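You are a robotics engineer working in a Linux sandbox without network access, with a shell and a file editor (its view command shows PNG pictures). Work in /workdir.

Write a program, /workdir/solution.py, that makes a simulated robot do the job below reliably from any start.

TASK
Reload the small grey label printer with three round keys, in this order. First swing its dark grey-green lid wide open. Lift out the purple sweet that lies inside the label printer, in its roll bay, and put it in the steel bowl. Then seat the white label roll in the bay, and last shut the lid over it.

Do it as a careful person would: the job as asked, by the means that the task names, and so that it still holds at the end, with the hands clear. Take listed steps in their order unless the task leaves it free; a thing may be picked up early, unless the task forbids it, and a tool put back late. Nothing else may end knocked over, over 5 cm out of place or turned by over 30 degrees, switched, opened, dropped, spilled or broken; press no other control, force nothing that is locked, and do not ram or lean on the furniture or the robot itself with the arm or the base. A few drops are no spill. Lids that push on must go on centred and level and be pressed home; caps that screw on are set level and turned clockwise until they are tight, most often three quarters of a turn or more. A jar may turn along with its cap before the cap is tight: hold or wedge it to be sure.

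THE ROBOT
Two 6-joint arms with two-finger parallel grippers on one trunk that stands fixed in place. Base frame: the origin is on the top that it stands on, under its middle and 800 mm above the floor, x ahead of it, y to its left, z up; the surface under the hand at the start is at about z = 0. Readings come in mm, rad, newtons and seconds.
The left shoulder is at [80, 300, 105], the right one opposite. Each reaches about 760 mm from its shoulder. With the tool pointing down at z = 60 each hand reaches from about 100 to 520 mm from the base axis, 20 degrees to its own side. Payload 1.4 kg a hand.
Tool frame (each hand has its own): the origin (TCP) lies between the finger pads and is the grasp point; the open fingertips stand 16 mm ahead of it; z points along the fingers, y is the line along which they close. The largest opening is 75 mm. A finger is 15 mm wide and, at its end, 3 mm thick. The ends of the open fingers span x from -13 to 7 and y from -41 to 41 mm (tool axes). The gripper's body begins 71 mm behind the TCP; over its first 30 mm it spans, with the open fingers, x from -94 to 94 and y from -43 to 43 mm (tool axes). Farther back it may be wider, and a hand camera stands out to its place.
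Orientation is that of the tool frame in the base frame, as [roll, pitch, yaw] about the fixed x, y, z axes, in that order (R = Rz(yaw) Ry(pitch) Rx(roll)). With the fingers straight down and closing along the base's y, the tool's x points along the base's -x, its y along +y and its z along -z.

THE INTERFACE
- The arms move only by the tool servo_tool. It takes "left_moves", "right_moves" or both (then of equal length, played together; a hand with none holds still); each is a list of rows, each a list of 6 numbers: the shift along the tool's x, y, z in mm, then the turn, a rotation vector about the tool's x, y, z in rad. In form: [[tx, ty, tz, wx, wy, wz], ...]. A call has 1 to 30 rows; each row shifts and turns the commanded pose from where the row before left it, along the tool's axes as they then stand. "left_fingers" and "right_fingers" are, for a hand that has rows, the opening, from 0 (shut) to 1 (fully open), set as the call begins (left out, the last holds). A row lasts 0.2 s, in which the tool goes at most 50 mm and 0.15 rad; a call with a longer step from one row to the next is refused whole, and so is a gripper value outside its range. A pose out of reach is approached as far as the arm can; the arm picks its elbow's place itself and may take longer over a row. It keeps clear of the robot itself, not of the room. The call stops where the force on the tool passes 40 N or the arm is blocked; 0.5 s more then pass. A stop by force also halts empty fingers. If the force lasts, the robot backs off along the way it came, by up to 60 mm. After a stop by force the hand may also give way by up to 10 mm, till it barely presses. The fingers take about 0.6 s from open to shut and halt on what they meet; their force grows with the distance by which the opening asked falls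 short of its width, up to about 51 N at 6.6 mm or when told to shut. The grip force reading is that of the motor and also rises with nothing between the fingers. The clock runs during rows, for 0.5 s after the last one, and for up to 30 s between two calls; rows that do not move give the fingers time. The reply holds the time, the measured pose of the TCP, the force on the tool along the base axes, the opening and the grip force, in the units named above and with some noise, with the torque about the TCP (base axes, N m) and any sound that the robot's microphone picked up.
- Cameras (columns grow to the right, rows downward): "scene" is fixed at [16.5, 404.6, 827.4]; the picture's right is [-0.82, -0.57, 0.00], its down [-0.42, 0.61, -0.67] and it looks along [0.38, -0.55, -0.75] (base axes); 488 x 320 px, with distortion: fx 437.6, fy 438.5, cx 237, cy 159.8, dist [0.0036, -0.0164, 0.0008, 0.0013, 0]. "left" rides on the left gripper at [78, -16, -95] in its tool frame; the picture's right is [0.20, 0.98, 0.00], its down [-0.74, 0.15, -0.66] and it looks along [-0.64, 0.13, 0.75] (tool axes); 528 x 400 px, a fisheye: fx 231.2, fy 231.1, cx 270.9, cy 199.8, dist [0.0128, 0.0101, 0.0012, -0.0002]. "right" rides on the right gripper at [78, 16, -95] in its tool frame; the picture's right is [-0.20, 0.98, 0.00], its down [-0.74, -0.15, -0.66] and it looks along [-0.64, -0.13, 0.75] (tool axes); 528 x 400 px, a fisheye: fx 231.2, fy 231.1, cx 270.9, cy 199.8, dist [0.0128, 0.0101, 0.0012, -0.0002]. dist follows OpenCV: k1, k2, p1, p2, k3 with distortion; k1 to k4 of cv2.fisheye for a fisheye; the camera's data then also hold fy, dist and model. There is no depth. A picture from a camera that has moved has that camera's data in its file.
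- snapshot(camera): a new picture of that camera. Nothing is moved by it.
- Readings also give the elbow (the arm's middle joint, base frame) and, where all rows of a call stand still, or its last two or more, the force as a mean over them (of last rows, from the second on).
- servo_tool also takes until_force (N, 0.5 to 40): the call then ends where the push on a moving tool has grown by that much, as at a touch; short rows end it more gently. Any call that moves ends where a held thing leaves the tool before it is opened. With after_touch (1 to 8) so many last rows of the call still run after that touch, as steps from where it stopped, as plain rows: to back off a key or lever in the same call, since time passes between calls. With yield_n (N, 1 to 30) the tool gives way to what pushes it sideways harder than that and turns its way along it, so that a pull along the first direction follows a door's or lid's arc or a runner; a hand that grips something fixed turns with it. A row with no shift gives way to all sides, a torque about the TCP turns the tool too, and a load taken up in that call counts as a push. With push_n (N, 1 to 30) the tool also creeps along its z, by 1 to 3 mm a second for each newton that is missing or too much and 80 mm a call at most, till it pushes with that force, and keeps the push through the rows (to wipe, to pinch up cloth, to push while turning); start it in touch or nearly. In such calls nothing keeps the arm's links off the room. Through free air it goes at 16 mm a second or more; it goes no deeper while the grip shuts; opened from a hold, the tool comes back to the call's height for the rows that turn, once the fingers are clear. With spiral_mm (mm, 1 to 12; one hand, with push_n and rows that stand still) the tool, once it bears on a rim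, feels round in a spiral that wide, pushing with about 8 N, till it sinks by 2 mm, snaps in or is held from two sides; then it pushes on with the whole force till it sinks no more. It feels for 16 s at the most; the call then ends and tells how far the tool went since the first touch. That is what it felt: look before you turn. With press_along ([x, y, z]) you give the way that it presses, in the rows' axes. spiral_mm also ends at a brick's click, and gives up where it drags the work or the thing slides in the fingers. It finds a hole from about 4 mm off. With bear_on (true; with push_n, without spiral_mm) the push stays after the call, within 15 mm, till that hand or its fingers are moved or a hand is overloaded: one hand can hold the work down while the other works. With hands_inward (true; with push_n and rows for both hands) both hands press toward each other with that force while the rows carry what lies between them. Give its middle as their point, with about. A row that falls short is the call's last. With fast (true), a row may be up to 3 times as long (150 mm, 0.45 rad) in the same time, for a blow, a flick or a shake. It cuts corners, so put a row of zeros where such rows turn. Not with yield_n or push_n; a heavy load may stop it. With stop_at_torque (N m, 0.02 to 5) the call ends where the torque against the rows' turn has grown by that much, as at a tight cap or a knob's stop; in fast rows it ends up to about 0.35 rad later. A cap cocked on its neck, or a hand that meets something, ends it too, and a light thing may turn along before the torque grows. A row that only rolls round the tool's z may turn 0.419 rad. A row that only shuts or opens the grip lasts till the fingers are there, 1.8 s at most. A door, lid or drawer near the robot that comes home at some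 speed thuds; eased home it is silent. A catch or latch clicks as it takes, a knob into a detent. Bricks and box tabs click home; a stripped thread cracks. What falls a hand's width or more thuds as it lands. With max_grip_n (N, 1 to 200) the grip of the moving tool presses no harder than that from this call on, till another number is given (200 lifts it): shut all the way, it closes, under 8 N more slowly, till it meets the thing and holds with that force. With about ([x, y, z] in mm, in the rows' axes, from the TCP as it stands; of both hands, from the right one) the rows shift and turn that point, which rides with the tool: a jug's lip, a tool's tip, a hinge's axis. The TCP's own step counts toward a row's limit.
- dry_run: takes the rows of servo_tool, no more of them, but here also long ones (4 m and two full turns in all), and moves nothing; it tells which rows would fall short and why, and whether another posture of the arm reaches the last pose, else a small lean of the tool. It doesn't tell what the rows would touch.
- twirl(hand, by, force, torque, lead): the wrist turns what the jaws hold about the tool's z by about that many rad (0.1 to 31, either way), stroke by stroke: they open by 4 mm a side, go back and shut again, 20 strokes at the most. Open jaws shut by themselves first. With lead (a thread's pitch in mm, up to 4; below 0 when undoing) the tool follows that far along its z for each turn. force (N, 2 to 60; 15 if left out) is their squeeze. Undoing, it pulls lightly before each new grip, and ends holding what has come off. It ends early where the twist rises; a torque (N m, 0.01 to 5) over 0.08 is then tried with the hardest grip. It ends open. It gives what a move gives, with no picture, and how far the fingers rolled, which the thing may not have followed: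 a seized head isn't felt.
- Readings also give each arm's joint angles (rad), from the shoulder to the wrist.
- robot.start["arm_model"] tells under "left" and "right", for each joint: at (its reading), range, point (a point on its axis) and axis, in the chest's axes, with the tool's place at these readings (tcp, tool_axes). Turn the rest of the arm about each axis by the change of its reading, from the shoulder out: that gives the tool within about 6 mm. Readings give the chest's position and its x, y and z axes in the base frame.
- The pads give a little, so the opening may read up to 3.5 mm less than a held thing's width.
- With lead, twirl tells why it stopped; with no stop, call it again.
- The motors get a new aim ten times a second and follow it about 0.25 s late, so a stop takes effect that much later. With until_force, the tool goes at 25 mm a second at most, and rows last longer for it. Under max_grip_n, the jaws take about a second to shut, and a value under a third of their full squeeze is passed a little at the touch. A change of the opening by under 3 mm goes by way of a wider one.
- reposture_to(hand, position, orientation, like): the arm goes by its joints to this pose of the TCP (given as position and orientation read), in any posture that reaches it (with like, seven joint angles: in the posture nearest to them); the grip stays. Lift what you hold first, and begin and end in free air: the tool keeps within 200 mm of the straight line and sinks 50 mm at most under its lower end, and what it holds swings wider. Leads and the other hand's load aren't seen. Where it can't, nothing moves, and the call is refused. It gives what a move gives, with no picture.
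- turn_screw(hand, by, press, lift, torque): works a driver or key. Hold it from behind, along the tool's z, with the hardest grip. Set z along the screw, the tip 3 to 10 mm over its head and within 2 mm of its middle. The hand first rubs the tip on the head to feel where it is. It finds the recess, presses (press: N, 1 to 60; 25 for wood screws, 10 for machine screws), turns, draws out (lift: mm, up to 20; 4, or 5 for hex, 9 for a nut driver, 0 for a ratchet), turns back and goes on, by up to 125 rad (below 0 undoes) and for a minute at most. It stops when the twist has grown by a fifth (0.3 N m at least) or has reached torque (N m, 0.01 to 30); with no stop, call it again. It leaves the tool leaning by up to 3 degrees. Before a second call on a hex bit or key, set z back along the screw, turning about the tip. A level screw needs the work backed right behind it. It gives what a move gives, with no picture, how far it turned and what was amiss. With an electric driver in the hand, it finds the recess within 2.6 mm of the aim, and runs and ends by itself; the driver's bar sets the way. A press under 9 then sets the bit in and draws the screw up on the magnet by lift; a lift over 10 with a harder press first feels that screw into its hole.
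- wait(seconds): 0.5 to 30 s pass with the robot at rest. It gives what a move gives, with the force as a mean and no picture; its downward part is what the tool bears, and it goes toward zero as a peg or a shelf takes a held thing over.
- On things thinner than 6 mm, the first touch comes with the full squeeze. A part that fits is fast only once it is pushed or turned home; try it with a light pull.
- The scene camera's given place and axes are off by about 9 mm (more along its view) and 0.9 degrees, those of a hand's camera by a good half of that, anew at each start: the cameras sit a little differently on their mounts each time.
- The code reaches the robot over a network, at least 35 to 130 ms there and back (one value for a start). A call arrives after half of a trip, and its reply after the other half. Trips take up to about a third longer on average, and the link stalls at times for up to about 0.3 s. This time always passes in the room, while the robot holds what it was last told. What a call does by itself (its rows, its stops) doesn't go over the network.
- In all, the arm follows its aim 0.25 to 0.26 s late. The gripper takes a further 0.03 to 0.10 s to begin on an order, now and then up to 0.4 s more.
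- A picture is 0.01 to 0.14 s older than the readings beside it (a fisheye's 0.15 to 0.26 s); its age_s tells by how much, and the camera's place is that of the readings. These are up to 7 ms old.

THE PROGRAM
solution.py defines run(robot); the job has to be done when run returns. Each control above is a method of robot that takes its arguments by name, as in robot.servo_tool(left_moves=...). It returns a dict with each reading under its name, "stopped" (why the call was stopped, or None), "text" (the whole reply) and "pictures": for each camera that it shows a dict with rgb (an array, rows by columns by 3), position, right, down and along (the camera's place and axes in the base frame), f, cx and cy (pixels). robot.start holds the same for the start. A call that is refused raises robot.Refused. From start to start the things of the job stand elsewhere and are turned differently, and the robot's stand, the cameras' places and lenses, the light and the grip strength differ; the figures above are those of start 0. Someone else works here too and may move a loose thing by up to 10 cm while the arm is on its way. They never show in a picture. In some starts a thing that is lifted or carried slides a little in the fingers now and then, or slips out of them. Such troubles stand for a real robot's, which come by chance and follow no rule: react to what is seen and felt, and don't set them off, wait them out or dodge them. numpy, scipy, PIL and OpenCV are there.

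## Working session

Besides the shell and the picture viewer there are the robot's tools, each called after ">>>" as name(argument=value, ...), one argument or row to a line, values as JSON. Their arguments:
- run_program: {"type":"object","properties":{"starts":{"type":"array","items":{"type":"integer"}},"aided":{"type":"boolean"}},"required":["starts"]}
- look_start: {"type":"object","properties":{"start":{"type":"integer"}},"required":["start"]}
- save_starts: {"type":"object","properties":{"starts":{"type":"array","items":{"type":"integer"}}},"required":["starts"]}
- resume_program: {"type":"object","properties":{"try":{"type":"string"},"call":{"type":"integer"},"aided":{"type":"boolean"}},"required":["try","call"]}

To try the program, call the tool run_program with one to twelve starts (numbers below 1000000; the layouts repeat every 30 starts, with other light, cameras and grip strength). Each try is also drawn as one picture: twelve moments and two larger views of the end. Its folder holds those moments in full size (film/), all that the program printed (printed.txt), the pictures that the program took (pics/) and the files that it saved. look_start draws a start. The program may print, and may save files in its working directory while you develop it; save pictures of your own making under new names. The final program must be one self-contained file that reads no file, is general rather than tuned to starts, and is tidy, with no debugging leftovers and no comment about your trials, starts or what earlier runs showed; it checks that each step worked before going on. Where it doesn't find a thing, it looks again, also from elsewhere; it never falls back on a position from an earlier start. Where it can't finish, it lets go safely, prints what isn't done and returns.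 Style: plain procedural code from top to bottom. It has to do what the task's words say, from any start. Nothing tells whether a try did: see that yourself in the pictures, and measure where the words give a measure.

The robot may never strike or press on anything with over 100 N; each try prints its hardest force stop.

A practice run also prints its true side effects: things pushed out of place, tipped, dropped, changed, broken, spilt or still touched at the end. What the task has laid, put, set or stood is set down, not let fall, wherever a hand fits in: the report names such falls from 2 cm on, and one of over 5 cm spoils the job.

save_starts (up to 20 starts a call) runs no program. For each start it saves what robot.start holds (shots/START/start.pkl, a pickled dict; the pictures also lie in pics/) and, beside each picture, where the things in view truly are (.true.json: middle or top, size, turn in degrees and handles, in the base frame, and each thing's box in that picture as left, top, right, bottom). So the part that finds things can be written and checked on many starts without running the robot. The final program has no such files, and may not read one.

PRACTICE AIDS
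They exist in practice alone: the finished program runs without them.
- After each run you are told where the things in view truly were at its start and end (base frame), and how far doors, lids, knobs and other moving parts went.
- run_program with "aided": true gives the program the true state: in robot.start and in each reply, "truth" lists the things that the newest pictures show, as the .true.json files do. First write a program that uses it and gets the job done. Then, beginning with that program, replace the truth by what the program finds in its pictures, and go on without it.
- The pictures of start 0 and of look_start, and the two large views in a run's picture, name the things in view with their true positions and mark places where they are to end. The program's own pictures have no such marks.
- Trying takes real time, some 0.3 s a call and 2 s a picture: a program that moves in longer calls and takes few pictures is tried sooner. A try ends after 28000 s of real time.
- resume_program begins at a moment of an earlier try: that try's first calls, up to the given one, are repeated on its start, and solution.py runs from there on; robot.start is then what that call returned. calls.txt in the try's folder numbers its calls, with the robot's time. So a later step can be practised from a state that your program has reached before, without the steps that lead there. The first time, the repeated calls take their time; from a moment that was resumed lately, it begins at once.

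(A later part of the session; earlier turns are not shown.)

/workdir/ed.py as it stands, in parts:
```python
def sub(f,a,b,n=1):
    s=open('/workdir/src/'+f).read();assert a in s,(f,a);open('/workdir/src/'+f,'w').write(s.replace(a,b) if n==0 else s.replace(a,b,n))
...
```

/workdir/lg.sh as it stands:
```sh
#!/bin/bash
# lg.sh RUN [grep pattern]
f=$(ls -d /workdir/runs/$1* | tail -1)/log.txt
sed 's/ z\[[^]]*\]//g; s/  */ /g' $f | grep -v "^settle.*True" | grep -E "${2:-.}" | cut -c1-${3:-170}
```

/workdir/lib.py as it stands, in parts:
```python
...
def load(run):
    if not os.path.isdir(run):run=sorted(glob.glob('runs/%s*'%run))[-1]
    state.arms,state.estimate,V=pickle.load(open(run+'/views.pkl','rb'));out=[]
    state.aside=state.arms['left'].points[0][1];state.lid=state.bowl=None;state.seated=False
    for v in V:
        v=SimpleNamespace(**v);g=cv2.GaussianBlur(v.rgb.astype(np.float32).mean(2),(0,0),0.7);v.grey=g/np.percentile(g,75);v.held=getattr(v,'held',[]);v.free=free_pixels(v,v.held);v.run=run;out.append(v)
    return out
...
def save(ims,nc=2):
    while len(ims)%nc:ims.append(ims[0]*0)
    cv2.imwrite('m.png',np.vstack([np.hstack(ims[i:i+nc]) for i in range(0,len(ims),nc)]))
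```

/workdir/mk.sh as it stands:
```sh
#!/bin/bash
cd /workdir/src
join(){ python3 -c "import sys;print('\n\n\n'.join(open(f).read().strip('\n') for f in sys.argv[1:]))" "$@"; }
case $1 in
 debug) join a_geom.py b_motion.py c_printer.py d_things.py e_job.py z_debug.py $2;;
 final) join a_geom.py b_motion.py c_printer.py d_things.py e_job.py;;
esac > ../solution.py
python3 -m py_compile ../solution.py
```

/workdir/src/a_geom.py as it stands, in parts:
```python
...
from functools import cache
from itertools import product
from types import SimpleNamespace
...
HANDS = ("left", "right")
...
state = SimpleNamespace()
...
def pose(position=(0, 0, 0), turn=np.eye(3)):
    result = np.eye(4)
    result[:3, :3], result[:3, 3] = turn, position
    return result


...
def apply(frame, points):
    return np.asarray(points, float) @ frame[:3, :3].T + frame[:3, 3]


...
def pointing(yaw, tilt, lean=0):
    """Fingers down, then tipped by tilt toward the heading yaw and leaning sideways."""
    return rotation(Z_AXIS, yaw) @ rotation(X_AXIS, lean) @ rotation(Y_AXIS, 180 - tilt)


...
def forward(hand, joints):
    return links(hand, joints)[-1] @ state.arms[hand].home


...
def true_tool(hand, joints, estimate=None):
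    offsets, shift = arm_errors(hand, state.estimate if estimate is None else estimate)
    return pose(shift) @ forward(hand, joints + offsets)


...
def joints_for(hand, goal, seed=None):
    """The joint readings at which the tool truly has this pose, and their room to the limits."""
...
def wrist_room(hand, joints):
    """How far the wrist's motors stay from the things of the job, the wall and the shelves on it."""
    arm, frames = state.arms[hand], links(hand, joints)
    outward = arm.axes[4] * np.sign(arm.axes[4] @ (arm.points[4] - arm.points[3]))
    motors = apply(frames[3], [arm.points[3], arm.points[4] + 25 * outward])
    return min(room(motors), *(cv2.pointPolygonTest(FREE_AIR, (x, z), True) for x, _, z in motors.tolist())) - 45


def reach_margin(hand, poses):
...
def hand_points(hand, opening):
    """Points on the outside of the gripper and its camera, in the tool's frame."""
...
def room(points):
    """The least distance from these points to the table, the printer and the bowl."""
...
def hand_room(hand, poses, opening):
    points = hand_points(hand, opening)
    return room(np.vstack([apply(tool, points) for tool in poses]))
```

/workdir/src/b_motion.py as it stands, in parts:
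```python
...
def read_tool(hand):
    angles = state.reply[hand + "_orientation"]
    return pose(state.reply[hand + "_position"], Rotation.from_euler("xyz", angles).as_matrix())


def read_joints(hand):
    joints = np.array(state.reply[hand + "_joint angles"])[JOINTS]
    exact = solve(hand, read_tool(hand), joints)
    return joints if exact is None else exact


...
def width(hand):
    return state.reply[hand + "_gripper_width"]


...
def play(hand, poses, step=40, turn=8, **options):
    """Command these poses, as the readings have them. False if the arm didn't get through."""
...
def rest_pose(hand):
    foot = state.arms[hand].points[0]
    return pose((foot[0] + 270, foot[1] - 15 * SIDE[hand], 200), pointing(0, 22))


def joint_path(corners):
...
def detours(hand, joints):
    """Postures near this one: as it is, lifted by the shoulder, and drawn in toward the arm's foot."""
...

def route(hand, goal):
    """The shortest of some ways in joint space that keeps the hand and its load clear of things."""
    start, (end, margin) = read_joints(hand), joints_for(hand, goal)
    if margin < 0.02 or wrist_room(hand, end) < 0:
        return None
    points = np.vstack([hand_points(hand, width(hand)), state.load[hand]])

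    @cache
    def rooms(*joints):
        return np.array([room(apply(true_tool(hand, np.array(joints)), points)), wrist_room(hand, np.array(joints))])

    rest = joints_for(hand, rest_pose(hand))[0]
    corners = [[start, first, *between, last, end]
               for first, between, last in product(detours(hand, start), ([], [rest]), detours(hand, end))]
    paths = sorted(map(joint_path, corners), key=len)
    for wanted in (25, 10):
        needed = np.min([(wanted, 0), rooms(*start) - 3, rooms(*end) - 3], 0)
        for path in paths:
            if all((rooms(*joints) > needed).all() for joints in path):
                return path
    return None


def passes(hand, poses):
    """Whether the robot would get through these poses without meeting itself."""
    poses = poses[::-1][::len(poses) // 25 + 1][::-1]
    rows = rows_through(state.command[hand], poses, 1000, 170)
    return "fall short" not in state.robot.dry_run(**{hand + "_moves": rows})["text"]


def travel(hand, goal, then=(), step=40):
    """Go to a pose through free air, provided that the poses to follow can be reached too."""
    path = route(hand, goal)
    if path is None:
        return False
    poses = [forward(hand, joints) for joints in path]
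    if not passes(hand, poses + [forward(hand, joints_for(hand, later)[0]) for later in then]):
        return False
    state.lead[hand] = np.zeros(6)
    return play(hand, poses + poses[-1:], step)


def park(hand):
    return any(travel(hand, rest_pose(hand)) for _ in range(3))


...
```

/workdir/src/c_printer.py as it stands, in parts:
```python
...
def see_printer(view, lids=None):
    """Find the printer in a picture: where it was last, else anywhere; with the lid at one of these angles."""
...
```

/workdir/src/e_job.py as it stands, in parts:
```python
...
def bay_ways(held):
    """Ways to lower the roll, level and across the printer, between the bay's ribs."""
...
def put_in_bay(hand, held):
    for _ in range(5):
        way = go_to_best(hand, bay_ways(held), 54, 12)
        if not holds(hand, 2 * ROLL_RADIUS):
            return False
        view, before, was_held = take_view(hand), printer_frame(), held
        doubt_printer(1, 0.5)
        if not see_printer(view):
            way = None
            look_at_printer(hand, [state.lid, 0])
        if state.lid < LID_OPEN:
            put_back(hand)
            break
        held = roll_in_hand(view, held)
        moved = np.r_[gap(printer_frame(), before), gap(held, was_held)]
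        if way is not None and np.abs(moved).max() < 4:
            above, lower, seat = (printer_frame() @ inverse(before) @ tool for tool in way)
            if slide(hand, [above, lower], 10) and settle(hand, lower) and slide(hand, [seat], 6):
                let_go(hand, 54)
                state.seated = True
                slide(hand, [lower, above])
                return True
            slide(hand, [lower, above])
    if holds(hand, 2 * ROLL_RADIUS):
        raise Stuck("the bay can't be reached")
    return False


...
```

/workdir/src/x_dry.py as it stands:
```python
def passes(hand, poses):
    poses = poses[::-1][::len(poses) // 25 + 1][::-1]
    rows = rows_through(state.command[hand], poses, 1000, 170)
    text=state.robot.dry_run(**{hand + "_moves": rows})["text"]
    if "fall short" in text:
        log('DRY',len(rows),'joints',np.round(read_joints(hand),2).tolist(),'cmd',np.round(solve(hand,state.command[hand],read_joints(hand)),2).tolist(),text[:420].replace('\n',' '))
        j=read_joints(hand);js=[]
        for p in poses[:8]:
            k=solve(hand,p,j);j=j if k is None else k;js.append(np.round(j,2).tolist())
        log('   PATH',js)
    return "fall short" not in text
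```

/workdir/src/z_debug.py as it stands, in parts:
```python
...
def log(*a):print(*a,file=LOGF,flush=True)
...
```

>>> run_program(
  starts=[3019],
  aided=true,
)

```text
start 3019: the program ran to its end; ended at 228 s after 123 calls; force stops 0; side effects: none; picture: runs/027_start3019/film.png
truly, at the start (base frame, mm): lid of the label printer middle [306.0, -122.0, 92.0], turned to -0.0 degrees (shut 0.0, open 105.0); steel mixing bowl middle [561.0, 90.0, 40.0], turned 170.0 degrees; label roll middle [218.0, -353.0, 21.0], turned 46.0 degrees; roll bay of the label printer top [305.0, -121.0, 39.0], turned -130.0 degrees; purple tub lid middle [370.0, 330.0, 64.0], turned -90.0 degrees; tub with the purple lid middle [370.0, 330.0, 33.0], turned -90.0 degrees; label printer cord middle [363.0, -321.0, 9.0]; label printer plug middle [518.0, -348.0, 21.0], turned -129.0 degrees; green tub lid middle [230.0, 330.0, 64.0], turned -90.0 degrees; tub with the green lid middle [230.0, 330.0, 33.0], turned -90.0 degrees; sweet scoop middle [300.0, 465.0, 21.0], turned 2.0 degrees; label printer middle [267.0, -89.0, 44.0], turned -130.0 degrees; purple sweets key of the label printer middle [210.0, -91.0, 89.0], slid to -0.0 (shut 0.0, open 2.0); green sweets key of the label printer middle [234.0, -61.0, 89.0], slid to -0.0 (shut 0.0, open 2.0); power key of the label printer middle [258.0, -32.0, 89.0], slid to -0.0 (shut 0.0, open 2.0); tongs middle [326.0, 590.0, 15.0], turned 0.0 degrees
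truly, at the end (base frame, mm): lid of the label printer middle [306.0, -122.0, 92.0], turned to -0.0 degrees (shut 0.0, open 105.0); purple sweet middle [558.0, 91.0, 10.0], turned -112.0 degrees; steel mixing bowl middle [561.0, 90.0, 40.0], turned 170.0 degrees; roll bay of the label printer top [305.0, -121.0, 39.0], turned -130.0 degrees; purple tub lid middle [370.0, 330.0, 64.0], turned -90.0 degrees; green tub lid middle [230.0, 330.0, 64.0], turned -90.0 degrees; tub with the purple lid middle [370.0, 330.0, 33.0], turned -90.0 degrees; label printer cord middle [362.0, -321.0, 9.0]; tub with the green lid middle [230.0, 330.0, 33.0], turned -90.0 degrees; label printer middle [268.0, -89.0, 44.0], turned -130.0 degrees; sweet scoop middle [300.0, 465.0, 21.0], turned 2.0 degrees; label printer plug middle [518.0, -348.0, 21.0], turned -129.0 degrees; tongs middle [326.0, 590.0, 15.0], turned 0.0 degrees; shop scale middle [370.0, -630.0, 210.0], turned -90.0 degrees; top drawer middle [240.0, 548.0, -112.0], slid to 0.0 (shut 0.0, open 695.0)
truly, parts that move: lid of the label printer turns from 0 (shut) to 105 (open) degrees: -0 at the start, -0 to 103.6 on the way, -0 at the end; purple sweets key of the label printer slides from 0 (shut) to 2 (open) mm: -0 at the start, -0 to -0 on the way, -0 at the end; green sweets key of the label printer slides from 0 (shut) to 2 (open) mm: -0 at the start, -0 to -0 on the way, -0 at the end; power key of the label printer slides from 0 (shut) to 2 (open) mm: -0 at the start, -0 to -0 on the way, -0 at the end; shop scale tare button slides from 0 (shut) to 2 (open) mm: -0 at the start, -0 to -0 on the way, -0 at the end; top drawer slides from 0 (shut) to 695 (open) mm: 0 at the start, 0 to 0 on the way, 0 at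 the end
Done: the sweet is in the bowl, the roll is seated and the lid is shut.
```

```bash
cd /workdir && ./lg.sh 027 'DRY|PATH|pick_up|go_to_best|travel' 260 | tail -22; python3 - <<'E'
import pickle,base64,numpy as np
arms,est,views=pickle.load(open('runs/027_start3019/views.pkl','rb'))
b=base64.b64encode(pickle.dumps((arms,est))).decode()
open('src/x_probe.py','w').write(open('src/x_dry.py').read()+'''
import base64
def run(robot):
    arms,est=pickle.loads(base64.b64decode("%s"))
    state.robot, state.reply = robot, robot.start
    state.arms=arms; state.estimate=est; state.aside=arms["left"].points[0][1]; state.doubt=np.eye(33)
    state.command = {hand: read_tool(hand) for hand in HANDS}
    state.lead = {hand: np.zeros(6) for hand in HANDS}
    state.load = {hand: np.zeros((0, 3)) for hand in HANDS}
    state.lid=103;state.bowl=np.array([561,90,0.]);state.seated=False
    log(robot.start['text'])
    log(arms['right'].limits)
    hand='right'
    log(robot.dry_run(right_moves=[[0,0,0,0,0,0]])['text'])
    log(robot.dry_run(right_moves=[[0,0,-20,0,0,0]])['text'])
    held=pose((0,0,6.5),pointing(0,15).T)
    n=0
    for c,way in sorted(bay_ways(held),key=lambda c:c[0]):
        if hand_room(hand,way,54)>1 and reach_margin(hand,way)>.04:
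            path=route(hand,way[0])
            if path is None: log('noroute');continue
            log(c,len(path),passes(hand,[forward(hand,j) for j in path]));n+=1
            if n>4:break
'''%b)
E
./mk.sh debug x_probe.py
```

```text
go_to_best -> [2 P[ 215.3 -357.6 27.7]] 
pick_up -> P[-0.3 0. 5.8] 
DRY 20 joints [-0.1, -0.58, 2.34, 1.17, 1.59, -0.85] cmd [-0.1, -0.58, 2.33, 1.17, 1.59, -0.85] right hand would fall short: row 3, 4 (row 3: the arm would meet the robot's body; short by 5.0 mm and 0.0 rad; another posture of the arm reaches the last pose)
 PATH [[-0.02, -0.65, 2.35, 1.24, 1.6, -0.78], [0.06, -0.73, 2.36, 1.31, 1.62, -0.7], [0.14, -0.81, 2.37, 1.38, 1.63, -0.62], [0.22, -0.88, 2.38, 1.45, 1.64, -0.54], [0.25, -0.8, 2.32, 1.44, 1.64, -0.51], [0.28, -0.72, 2.25, 1.43, 1.63, -0.48], [0.32, -0.64, 2
travel right P[ 302.8 -124.1 136.1] [3 P[ 297.2 -128.2 63.6]] 25 -> False t159.5 e[-0.4 -0.1 -2.3 0.2 0.2 0.3] F[ 0. -1. -3.] w42.2/20 
DRY 18 joints [-0.1, -0.58, 2.34, 1.17, 1.59, -0.85] cmd [-0.1, -0.58, 2.33, 1.17, 1.59, -0.85] right hand would fall short: row 3, 4 (row 3: the arm would meet the robot's body; short by 5.0 mm and 0.0 rad; another posture of the arm reaches the last pose)
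 PATH [[-0.02, -0.65, 2.35, 1.24, 1.6, -0.78], [0.06, -0.73, 2.36, 1.31, 1.62, -0.7], [0.14, -0.81, 2.37, 1.38, 1.63, -0.62], [0.22, -0.88, 2.38, 1.45, 1.64, -0.54], [0.26, -0.8, 2.31, 1.41, 1.63, -0.5], [0.31, -0.72, 2.24, 1.37, 1.61, -0.46], [0.35, -0.63, 2.
travel right P[ 302.2 -124.8 135.9] [3 P[ 297.2 -128.2 63.6]] 25 -> False t159.5 e[-0.4 -0.1 -2.3 0.2 0.2 0.3] F[ 0. -1. -3.] w42.2/20 
DRY 20 joints [-0.1, -0.58, 2.34, 1.17, 1.59, -0.85] cmd [-0.1, -0.58, 2.33, 1.17, 1.59, -0.85] right hand would fall short: row 3, 4 (row 3: the arm would meet the robot's body; short by 5.0 mm and 0.0 rad; another posture of the arm reaches the last pose)
 PATH [[-0.02, -0.65, 2.35, 1.24, 1.6, -0.78], [0.06, -0.73, 2.36, 1.31, 1.62, -0.7], [0.14, -0.81, 2.37, 1.38, 1.63, -0.62], [0.22, -0.88, 2.38, 1.45, 1.64, -0.54], [0.26, -0.8, 2.31, 1.44, 1.65, -0.5], [0.31, -0.72, 2.24, 1.42, 1.65, -0.46], [0.35, -0.64, 2.
travel right P[ 302.2 -123.6 136. ] [3 P[ 296.6 -127.7 63.5]] 25 -> False t159.5 e[-0.4 -0.1 -2.3 0.2 0.2 0.3] F[ 0. -1. -3.] w42.2/20 
DRY 16 joints [-0.1, -0.58, 2.34, 1.17, 1.59, -0.85] cmd [-0.1, -0.58, 2.33, 1.17, 1.59, -0.85] right hand would fall short: row 3, 4 (row 3: the arm would meet the robot's body; short by 5.0 mm and 0.0 rad; another posture of the arm reaches the last pose)
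 PATH [[-0.02, -0.65, 2.35, 1.24, 1.6, -0.78], [0.06, -0.73, 2.36, 1.31, 1.62, -0.7], [0.14, -0.81, 2.37, 1.38, 1.63, -0.62], [0.22, -0.88, 2.38, 1.45, 1.64, -0.54], [0.27, -0.8, 2.31, 1.38, 1.62, -0.49], [0.33, -0.71, 2.25, 1.3, 1.59, -0.44], [0.38, -0.63, 2.
travel right P[ 301.6 -125.6 135.5] [3 P[ 297.2 -128.2 63.6]] 25 -> False t159.5 e[-0.4 -0.1 -2.3 0.2 0.2 0.3] F[ 0. -1. -3.] w42.2/20 
travel right P[ 302.6 -124.4 136. ] [3 P[ 296.9 -128.5 65.5]] 25 -> True t166.9 e[-0.4 -1.1 -0.5 -0.2 -0.2 -0.6] F[-3. -1. -2.] w42.1/27 
go_to_best -> [3 P[ 302.6 -124.4 68.5]] (3.2s)
travel right P[ 303.4 -124.2 134.7] [3 P[ 297.7 -128.3 62.2]] 25 -> True t173.2 e[ 0.4 0.7 -0.4 0.3 -0.1 -0.2] F[ 0. 1. -0.] w42.1/27 
go_to_best -> [3 P[ 303.4 -124.2 65.2]] 
travel right P[ 338.4 -264.9 188.1] -> True t198.1 e[-0.3 -0.7 -0.4 -0. 0.2 -0.2] F[-0. 1. 1.] w30.2/0 (1.0s)
travel right P[ 245.8 -124. 196.1] -> True t224.2 e[-0.4 -0.1 -0.8 0.3 -0. 0.3] F[-2. -3. -3.] w29.7/0 
travel right P[ 329.9 -284.9 200. ] -> True t227.3 e[-1. -1. 0.1 -0.1 0.3 0.4] F[-2. -0. -2.] w29.7/0 
travel left P[329.9 285.1 200. ] -> True t228.3 e[ 0.3 1.4 0.5 0.1 -0.3 -0. ] F[-1. -0. 0.] w40.3/0 
```

>>> resume_program(
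  try="026_start3019",
  call=94,
)

```text
start 3019: the program ran to its end; ended at 167 s after 7 calls; force stops 0; side effects: label roll is still touched; picture: runs/028_start3019/film.png
truly, at the start (base frame, mm): lid of the label printer middle [306.0, -122.0, 92.0], turned to -0.0 degrees (shut 0.0, open 105.0); steel mixing bowl middle [561.0, 90.0, 40.0], turned 170.0 degrees; label roll middle [218.0, -353.0, 21.0], turned 46.0 degrees; roll bay of the label printer top [305.0, -121.0, 39.0], turned -130.0 degrees; purple tub lid middle [370.0, 330.0, 64.0], turned -90.0 degrees; tub with the purple lid middle [370.0, 330.0, 33.0], turned -90.0 degrees; label printer cord middle [363.0, -321.0, 9.0]; label printer plug middle [518.0, -348.0, 21.0], turned -129.0 degrees; green tub lid middle [230.0, 330.0, 64.0], turned -90.0 degrees; tub with the green lid middle [230.0, 330.0, 33.0], turned -90.0 degrees; sweet scoop middle [300.0, 465.0, 21.0], turned 2.0 degrees; label printer middle [267.0, -89.0, 44.0], turned -130.0 degrees; purple sweets key of the label printer middle [210.0, -91.0, 89.0], slid to -0.0 (shut 0.0, open 2.0); green sweets key of the label printer middle [234.0, -61.0, 89.0], slid to -0.0 (shut 0.0, open 2.0); power key of the label printer middle [258.0, -32.0, 89.0], slid to -0.0 (shut 0.0, open 2.0); tongs middle [326.0, 590.0, 15.0], turned 0.0 degrees
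truly, at the end (base frame, mm): lid of the label printer middle [365.0, -172.0, 146.0], turned to 103.5 degrees (shut 0.0, open 105.0); steel mixing bowl middle [561.0, 90.0, 40.0], turned 170.0 degrees; label roll middle [208.0, -351.0, 94.0], turned 45.0 degrees; roll bay of the label printer top [304.0, -121.0, 39.0], turned -130.0 degrees; purple tub lid middle [370.0, 330.0, 64.0], turned -90.0 degrees; green tub lid middle [230.0, 330.0, 64.0], turned -90.0 degrees; label printer cord middle [363.0, -321.0, 9.0]; tub with the purple lid middle [370.0, 330.0, 33.0], turned -90.0 degrees; tub with the green lid middle [230.0, 330.0, 33.0], turned -90.0 degrees; purple sweets key of the label printer middle [210.0, -91.0, 89.0], slid to -0.0 (shut 0.0, open 2.0); sweet scoop middle [300.0, 465.0, 21.0], turned 2.0 degrees; label printer middle [267.0, -89.0, 44.0], turned -130.0 degrees; green sweets key of the label printer middle [234.0, -61.0, 89.0], slid to -0.0 (shut 0.0, open 2.0); label printer plug middle [518.0, -348.0, 21.0], turned -129.0 degrees; power key of the label printer middle [259.0, -32.0, 89.0], slid to -0.0 (shut 0.0, open 2.0); shop scale middle [370.0, -630.0, 210.0], turned -90.0 degrees
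truly, parts that move: lid of the label printer turns from 0 (shut) to 105 (open) degrees: -0 at the start, -0 to 103.5 on the way, 103.5 at the end; purple sweets key of the label printer slides from 0 (shut) to 2 (open) mm: -0 at the start, -0 to -0 on the way, -0 at the end; green sweets key of the label printer slides from 0 (shut) to 2 (open) mm: -0 at the start, -0 to -0 on the way, -0 at the end; power key of the label printer slides from 0 (shut) to 2 (open) mm: -0 at the start, -0 to -0 on the way, -0 at the end; top drawer slides from 0 (shut) to 695 (open) mm: 0 at the start, 0 to 0 on the way, 0 at the end
```

```bash
cd /workdir && cut -c1-520 runs/028_start3019/log.txt
```

```text
clock: 165.0
left_position: [330.2, 282.5, 193.3]
left_orientation: [3.124, 0.356, 3.103]
left_ft_force: [0.4, 0.5, 0.5]
left_torque: [-0.01, -0.03, -0.04]
left_gripper_width: 40.6
left_finger_force: 0.1
left_joint angles: [0.079, -0.133, 0.0, 1.674, 1.244, 1.602, 0.038]
left_elbow: [43.3, 301.0, 369.0]
right_position: [206.7, -351.1, 98.1]
right_orientation: [-2.969, 0.126, -2.384]
right_ft_force: [0.4, -0.3, -2.7]
right_torque: [0.01, -0.04, 0.0]
right_gripper_width: 42.4
right_finger_force: 21.4
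right_joint angles: [-0.099, -0.572, 0.0, 2.339, 1.162, 1.592, -0.846]
right_elbow: [-63.4, -287.9, 328.3]
right joints allow a turn about the tool's z of: [3.316, -1.222]
chest position: [-0.1, 0.1, 105.3]
chest axes: [[1.0, 0.0, 0.0], [0.0, 1.0, 0.0], [0.0, 0.0, 1.0]]
[[-2.6  3. ]
 [-1.5  2.1]
 [ 0.   3.1]
 [-1.5  1.5]
 [ 0.   3.1]
 [-2.1  2.1]]
every row is in reach
every row is in reach
0.0 15 True
DRY 15 joints [-0.1, -0.57, 2.34, 1.16, 1.59, -0.85] cmd [-0.1, -0.57, 2.34, 1.16, 1.59, -0.85] right hand would fall short: row 3, 4 (row 3: the arm would meet the robot's body; short by 4.0 mm and 0.0 rad; another posture of the arm reaches the last pose)
   PATH [[-0.02, -0.65, 2.35, 1.23, 1.6, -0.77], [0.05, -0.73, 2.36, 1.31, 1.62, -0.7], [0.13, -0.8, 2.37, 1.38, 1.63, -0.62], [0.21, -0.88, 2.38, 1.45, 1.64, -0.54], [0.25, -0.8, 2.32, 1.41, 1.64, -0.51], [0.3, -0.72, 2.27, 1.38, 1.64, -0.47], [0.34, -0.64, 2.22, 1.34, 1.64, -0.44], [0.39, -0.56, 2.16, 1.31, 1.64, -0.4]]
2.0 15 False
2.0 14 True
DRY 13 joints [-0.1, -0.57, 2.34, 1.16, 1.59, -0.85] cmd [-0.1, -0.57, 2.34, 1.16, 1.59, -0.85] right hand would fall short: row 3, 4 (row 3: the arm would meet the robot's body; short by 4.0 mm and 0.0 rad; another posture of the arm reaches the last pose)
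   PATH [[-0.02, -0.65, 2.35, 1.23, 1.6, -0.77], [0.05, -0.73, 2.36, 1.31, 1.62, -0.7], [0.13, -0.8, 2.37, 1.38, 1.63, -0.62], [0.21, -0.88, 2.38, 1.45, 1.64, -0.54], [0.25, -0.8, 2.33, 1.39, 1.62, -0.51], [0.29, -0.71, 2.28, 1.33, 1.6, -0.47], [0.34, -0.63, 2.23, 1.27, 1.58, -0.43], [0.38, -0.55, 2.18, 1.21, 1.55, -0.39]]
2.0 13 False
DRY 13 joints [-0.1, -0.57, 2.34, 1.16, 1.59, -0.85] cmd [-0.1, -0.57, 2.34, 1.16, 1.59, -0.85] right hand would fall short: row 3, 4 (row 3: the arm would meet the robot's body; short by 4.0 mm and 0.0 rad; another posture of the arm reaches the last pose)
   PATH [[-0.02, -0.65, 2.35, 1.23, 1.6, -0.77], [0.05, -0.73, 2.36, 1.31, 1.62, -0.7], [0.13, -0.8, 2.37, 1.38, 1.63, -0.62], [0.21, -0.88, 2.38, 1.45, 1.64, -0.54], [0.26, -0.8, 2.33, 1.39, 1.64, -0.5], [0.31, -0.72, 2.29, 1.32, 1.63, -0.46], [0.37, -0.64, 2.24, 1.26, 1.63, -0.42], [0.42, -0.56, 2.19, 1.19, 1.62, -0.38]]
4.0 13 False
```

```bash
cd /workdir && cat ed.py; python3 - <<'E'
from PIL import Image,ImageDraw
d='runs/026_start3010/pics/'
fs=['103','107','112','117','120','124','129','138']
M=Image.new('RGB',(396*4,300*2))
for i,f in enumerate(fs):
    im=Image.open(d+f+'_right.png').convert('RGB').resize((396,300))
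    ImageDraw.Draw(im).text((4,4),f,fill=(255,0,0))
    M.paste(im,((i%4)*396,(i//4)*300))
M.save('m.png')
E
for d in runs/025* runs/026*; do echo -n "$d: "; awk '{if($4=="dry_run"){n++; if(n>m)m=n}else n=0} END{print m}' $d/calls.txt; done
```

```text
def sub(f,a,b,n=1):
    s=open('/workdir/src/'+f).read();assert a in s,(f,a);open('/workdir/src/'+f,'w').write(s.replace(a,b) if n==0 else s.replace(a,b,n))
def between(f,a,b,new):
    s=open('/workdir/src/'+f).read();i=s.index(a);j=s.index(b,i) if b else len(s);open('/workdir/src/'+f,'w').write(s[:i]+new+s[j:])
runs/025_start3000: 1
runs/025_start3001: 1
runs/025_start3002: 1
runs/025_start3003: 1
runs/025_start3004: 1
runs/025_start3005: 1
runs/025_start3006: 1
runs/025_start3007: 1
runs/025_start3008: 1
runs/025_start3009: 1
runs/026_start3010: 1
runs/026_start3011: 1
runs/026_start3012: 1
runs/026_start3013: 1
runs/026_start3014: 1
runs/026_start3015: 1
runs/026_start3016: 1
runs/026_start3017: 1
runs/026_start3018: 1
runs/026_start3019: 54
```

View /workdir/m.png

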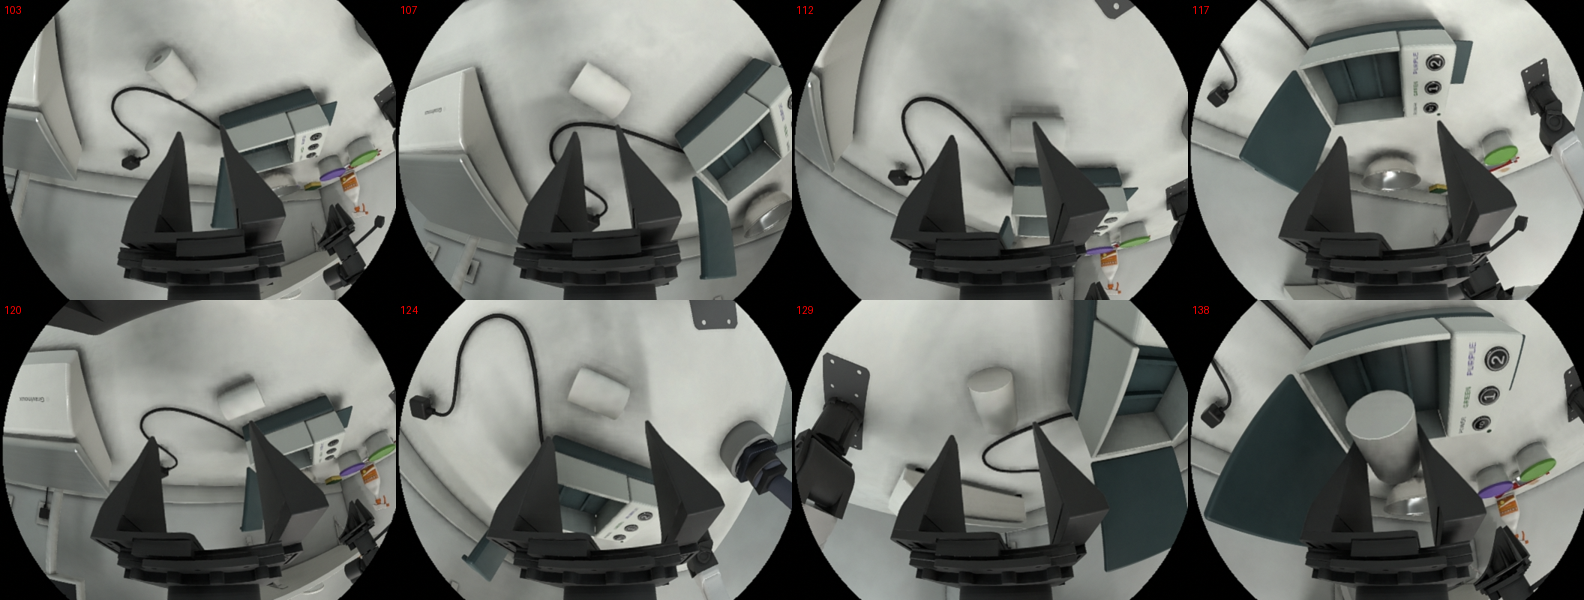

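```bash
cd /workdir && python3 - <<'E'
from ed import *
between('b_motion.py','def route(hand, goal):','def passes(','''def routes(hand, goal):
    """Ways in joint space that keep the hand and its load clear of things: short ones first, one for each
    detour by which to set out."""
    start, (end, margin) = read_joints(hand), joints_for(hand, goal)
    if margin < 0.02 or wrist_room(hand, end) < 0:
        return
    points = np.vstack([hand_points(hand, width(hand)), state.load[hand]])

    @cache
    def rooms(*joints):
        return np.array([room(apply(true_tool(hand, np.array(joints)), points)), wrist_room(hand, np.array(joints))])

    rest = joints_for(hand, rest_pose(hand))[0]
    paths = [(joint_path([start, first, *between, last, end]), tuple(first))
             for first, between, last in product(detours(hand, start), ([], [rest]), detours(hand, end))]
    paths.sort(key=lambda entry: len(entry[0]))
    offered = set()
    for wanted in (25, 10):
        needed = np.min([(wanted, 0), rooms(*start) - 3, rooms(*end) - 3], 0)
        for path, first in paths:
            if first not in offered and all((rooms(*joints) > needed).all() for joints in path):
                offered.add(first)
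                yield path


''')
between('b_motion.py','    path = route(hand, goal)\n','def park(','''    following = [forward(hand, joints_for(hand, later)[0]) for later in then]
    for path in islice(routes(hand, goal), 3):
        poses = [forward(hand, joints) for joints in path]
        if passes(hand, poses + following):
            state.lead[hand] = np.zeros(6)
            return play(hand, poses + poses[-1:], step)
    return False


''')
sub('a_geom.py','from itertools import product','from itertools import islice, product')
sub('e_job.py','''        if not see_printer(view):
            way = None''','''        if not see_printer(view) or way is None:
            way = None''')
E
grep -n "route(" src/[a-e]_*.py
python3 - <<'E'
s=open('/workdir/src/x_probe.py').read()
i=s.index("            path=route(");
s=s[:i]+'''            for path in islice(routes(hand,way[0]),4):
                log('ROUTE',c,len(path),passes(hand,[forward(hand,j) for j in path]))
            n+=1
            if n>5:break
'''
s=s.replace("    held=pose(","    state.load[hand]=np.array(list(product((-30,0,30),(-21,21),(-15,27))),float)\n    held=pose(")
open('/workdir/src/x_probe.py','w').write(s)
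E
./mk.sh debug x_probe.py
```

```text
(no output)
```

>>> resume_program(
  try="026_start3019",
  call=94,
)

```text
start 3019: the program ran to its end; ended at 171 s after 26 calls; force stops 0; side effects: label roll is still touched; picture: runs/029_start3019/film.png
truly, at the start (base frame, mm): lid of the label printer middle [306.0, -122.0, 92.0], turned to -0.0 degrees (shut 0.0, open 105.0); steel mixing bowl middle [561.0, 90.0, 40.0], turned 170.0 degrees; label roll middle [218.0, -353.0, 21.0], turned 46.0 degrees; roll bay of the label printer top [305.0, -121.0, 39.0], turned -130.0 degrees; purple tub lid middle [370.0, 330.0, 64.0], turned -90.0 degrees; tub with the purple lid middle [370.0, 330.0, 33.0], turned -90.0 degrees; label printer cord middle [363.0, -321.0, 9.0]; label printer plug middle [518.0, -348.0, 21.0], turned -129.0 degrees; green tub lid middle [230.0, 330.0, 64.0], turned -90.0 degrees; tub with the green lid middle [230.0, 330.0, 33.0], turned -90.0 degrees; sweet scoop middle [300.0, 465.0, 21.0], turned 2.0 degrees; label printer middle [267.0, -89.0, 44.0], turned -130.0 degrees; purple sweets key of the label printer middle [210.0, -91.0, 89.0], slid to -0.0 (shut 0.0, open 2.0); green sweets key of the label printer middle [234.0, -61.0, 89.0], slid to -0.0 (shut 0.0, open 2.0); power key of the label printer middle [258.0, -32.0, 89.0], slid to -0.0 (shut 0.0, open 2.0); tongs middle [326.0, 590.0, 15.0], turned 0.0 degrees
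truly, at the end (base frame, mm): lid of the label printer middle [365.0, -172.0, 146.0], turned to 103.5 degrees (shut 0.0, open 105.0); steel mixing bowl middle [561.0, 90.0, 40.0], turned 170.0 degrees; label roll middle [208.0, -351.0, 94.0], turned 45.0 degrees; roll bay of the label printer top [304.0, -121.0, 39.0], turned -130.0 degrees; purple tub lid middle [370.0, 330.0, 64.0], turned -90.0 degrees; green tub lid middle [230.0, 330.0, 64.0], turned -90.0 degrees; label printer cord middle [363.0, -321.0, 9.0]; tub with the purple lid middle [370.0, 330.0, 33.0], turned -90.0 degrees; tub with the green lid middle [230.0, 330.0, 33.0], turned -90.0 degrees; purple sweets key of the label printer middle [210.0, -91.0, 89.0], slid to -0.0 (shut 0.0, open 2.0); sweet scoop middle [300.0, 465.0, 21.0], turned 2.0 degrees; label printer middle [267.0, -89.0, 44.0], turned -130.0 degrees; green sweets key of the label printer middle [234.0, -61.0, 89.0], slid to -0.0 (shut 0.0, open 2.0); label printer plug middle [518.0, -348.0, 21.0], turned -129.0 degrees; power key of the label printer middle [259.0, -32.0, 89.0], slid to -0.0 (shut 0.0, open 2.0); shop scale middle [370.0, -630.0, 210.0], turned -90.0 degrees
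truly, parts that move: lid of the label printer turns from 0 (shut) to 105 (open) degrees: -0 at the start, -0 to 103.5 on the way, 103.5 at the end; purple sweets key of the label printer slides from 0 (shut) to 2 (open) mm: -0 at the start, -0 to -0 on the way, -0 at the end; green sweets key of the label printer slides from 0 (shut) to 2 (open) mm: -0 at the start, -0 to -0 on the way, -0 at the end; power key of the label printer slides from 0 (shut) to 2 (open) mm: -0 at the start, -0 to -0 on the way, -0 at the end
```

```bash
cd /workdir && grep -E "^ROUTE|^DRY" runs/029_start3019/log.txt | cut -c1-200
```

```text
DRY 15 joints [-0.1, -0.57, 2.34, 1.16, 1.59, -0.85] cmd [-0.1, -0.57, 2.34, 1.16, 1.59, -0.85] right hand would fall short: row 3, 4 (row 3: the arm would meet the robot's body; short by 4.0 mm and 0
ROUTE 0.0 15 False
ROUTE 0.0 16 True
ROUTE 0.0 18 True
ROUTE 0.0 19 True
DRY 15 joints [-0.1, -0.57, 2.34, 1.16, 1.59, -0.85] cmd [-0.1, -0.57, 2.34, 1.16, 1.59, -0.85] right hand would fall short: row 3, 4 (row 3: the arm would meet the robot's body; short by 4.0 mm and 0
ROUTE 2.0 15 False
ROUTE 2.0 20 True
ROUTE 2.0 22 True
ROUTE 2.0 14 True
DRY 16 joints [-0.1, -0.57, 2.34, 1.16, 1.59, -0.85] cmd [-0.1, -0.57, 2.34, 1.16, 1.59, -0.85] right hand would fall short: row 3, 4 (row 3: the arm would meet the robot's body; short by 4.0 mm and 0
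ROUTE 2.0 16 False
ROUTE 2.0 18 True
ROUTE 2.0 20 True
ROUTE 2.0 14 True
DRY 14 joints [-0.1, -0.57, 2.34, 1.16, 1.59, -0.85] cmd [-0.1, -0.57, 2.34, 1.16, 1.59, -0.85] right hand would fall short: row 3, 4 (row 3: the arm would meet the robot's body; short by 4.0 mm and 0
ROUTE 2.0 14 False
ROUTE 2.0 16 True
ROUTE 2.0 18 True
ROUTE 2.0 19 True
DRY 13 joints [-0.1, -0.57, 2.34, 1.16, 1.59, -0.85] cmd [-0.1, -0.57, 2.34, 1.16, 1.59, -0.85] right hand would fall short: row 3, 4 (row 3: the arm would meet the robot's body; short by 4.0 mm and 0
ROUTE 4.0 13 False
ROUTE 4.0 20 True
ROUTE 4.0 22 True
ROUTE 4.0 14 True
DRY 14 joints [-0.1, -0.57, 2.34, 1.16, 1.59, -0.85] cmd [-0.1, -0.57, 2.34, 1.16, 1.59, -0.85] right hand would fall short: row 3, 4 (row 3: the arm would meet the robot's body; short by 4.0 mm and 0
ROUTE 4.0 14 False
ROUTE 4.0 18 True
ROUTE 4.0 20 True
ROUTE 4.0 11 True
```

```bash
cd /workdir && ./mk.sh final && python3 lint.py; cp solution.py final_v2.py; cp -r src src_bak5; wc -l solution.py
```

```text
1534 lines
1533 solution.py
```

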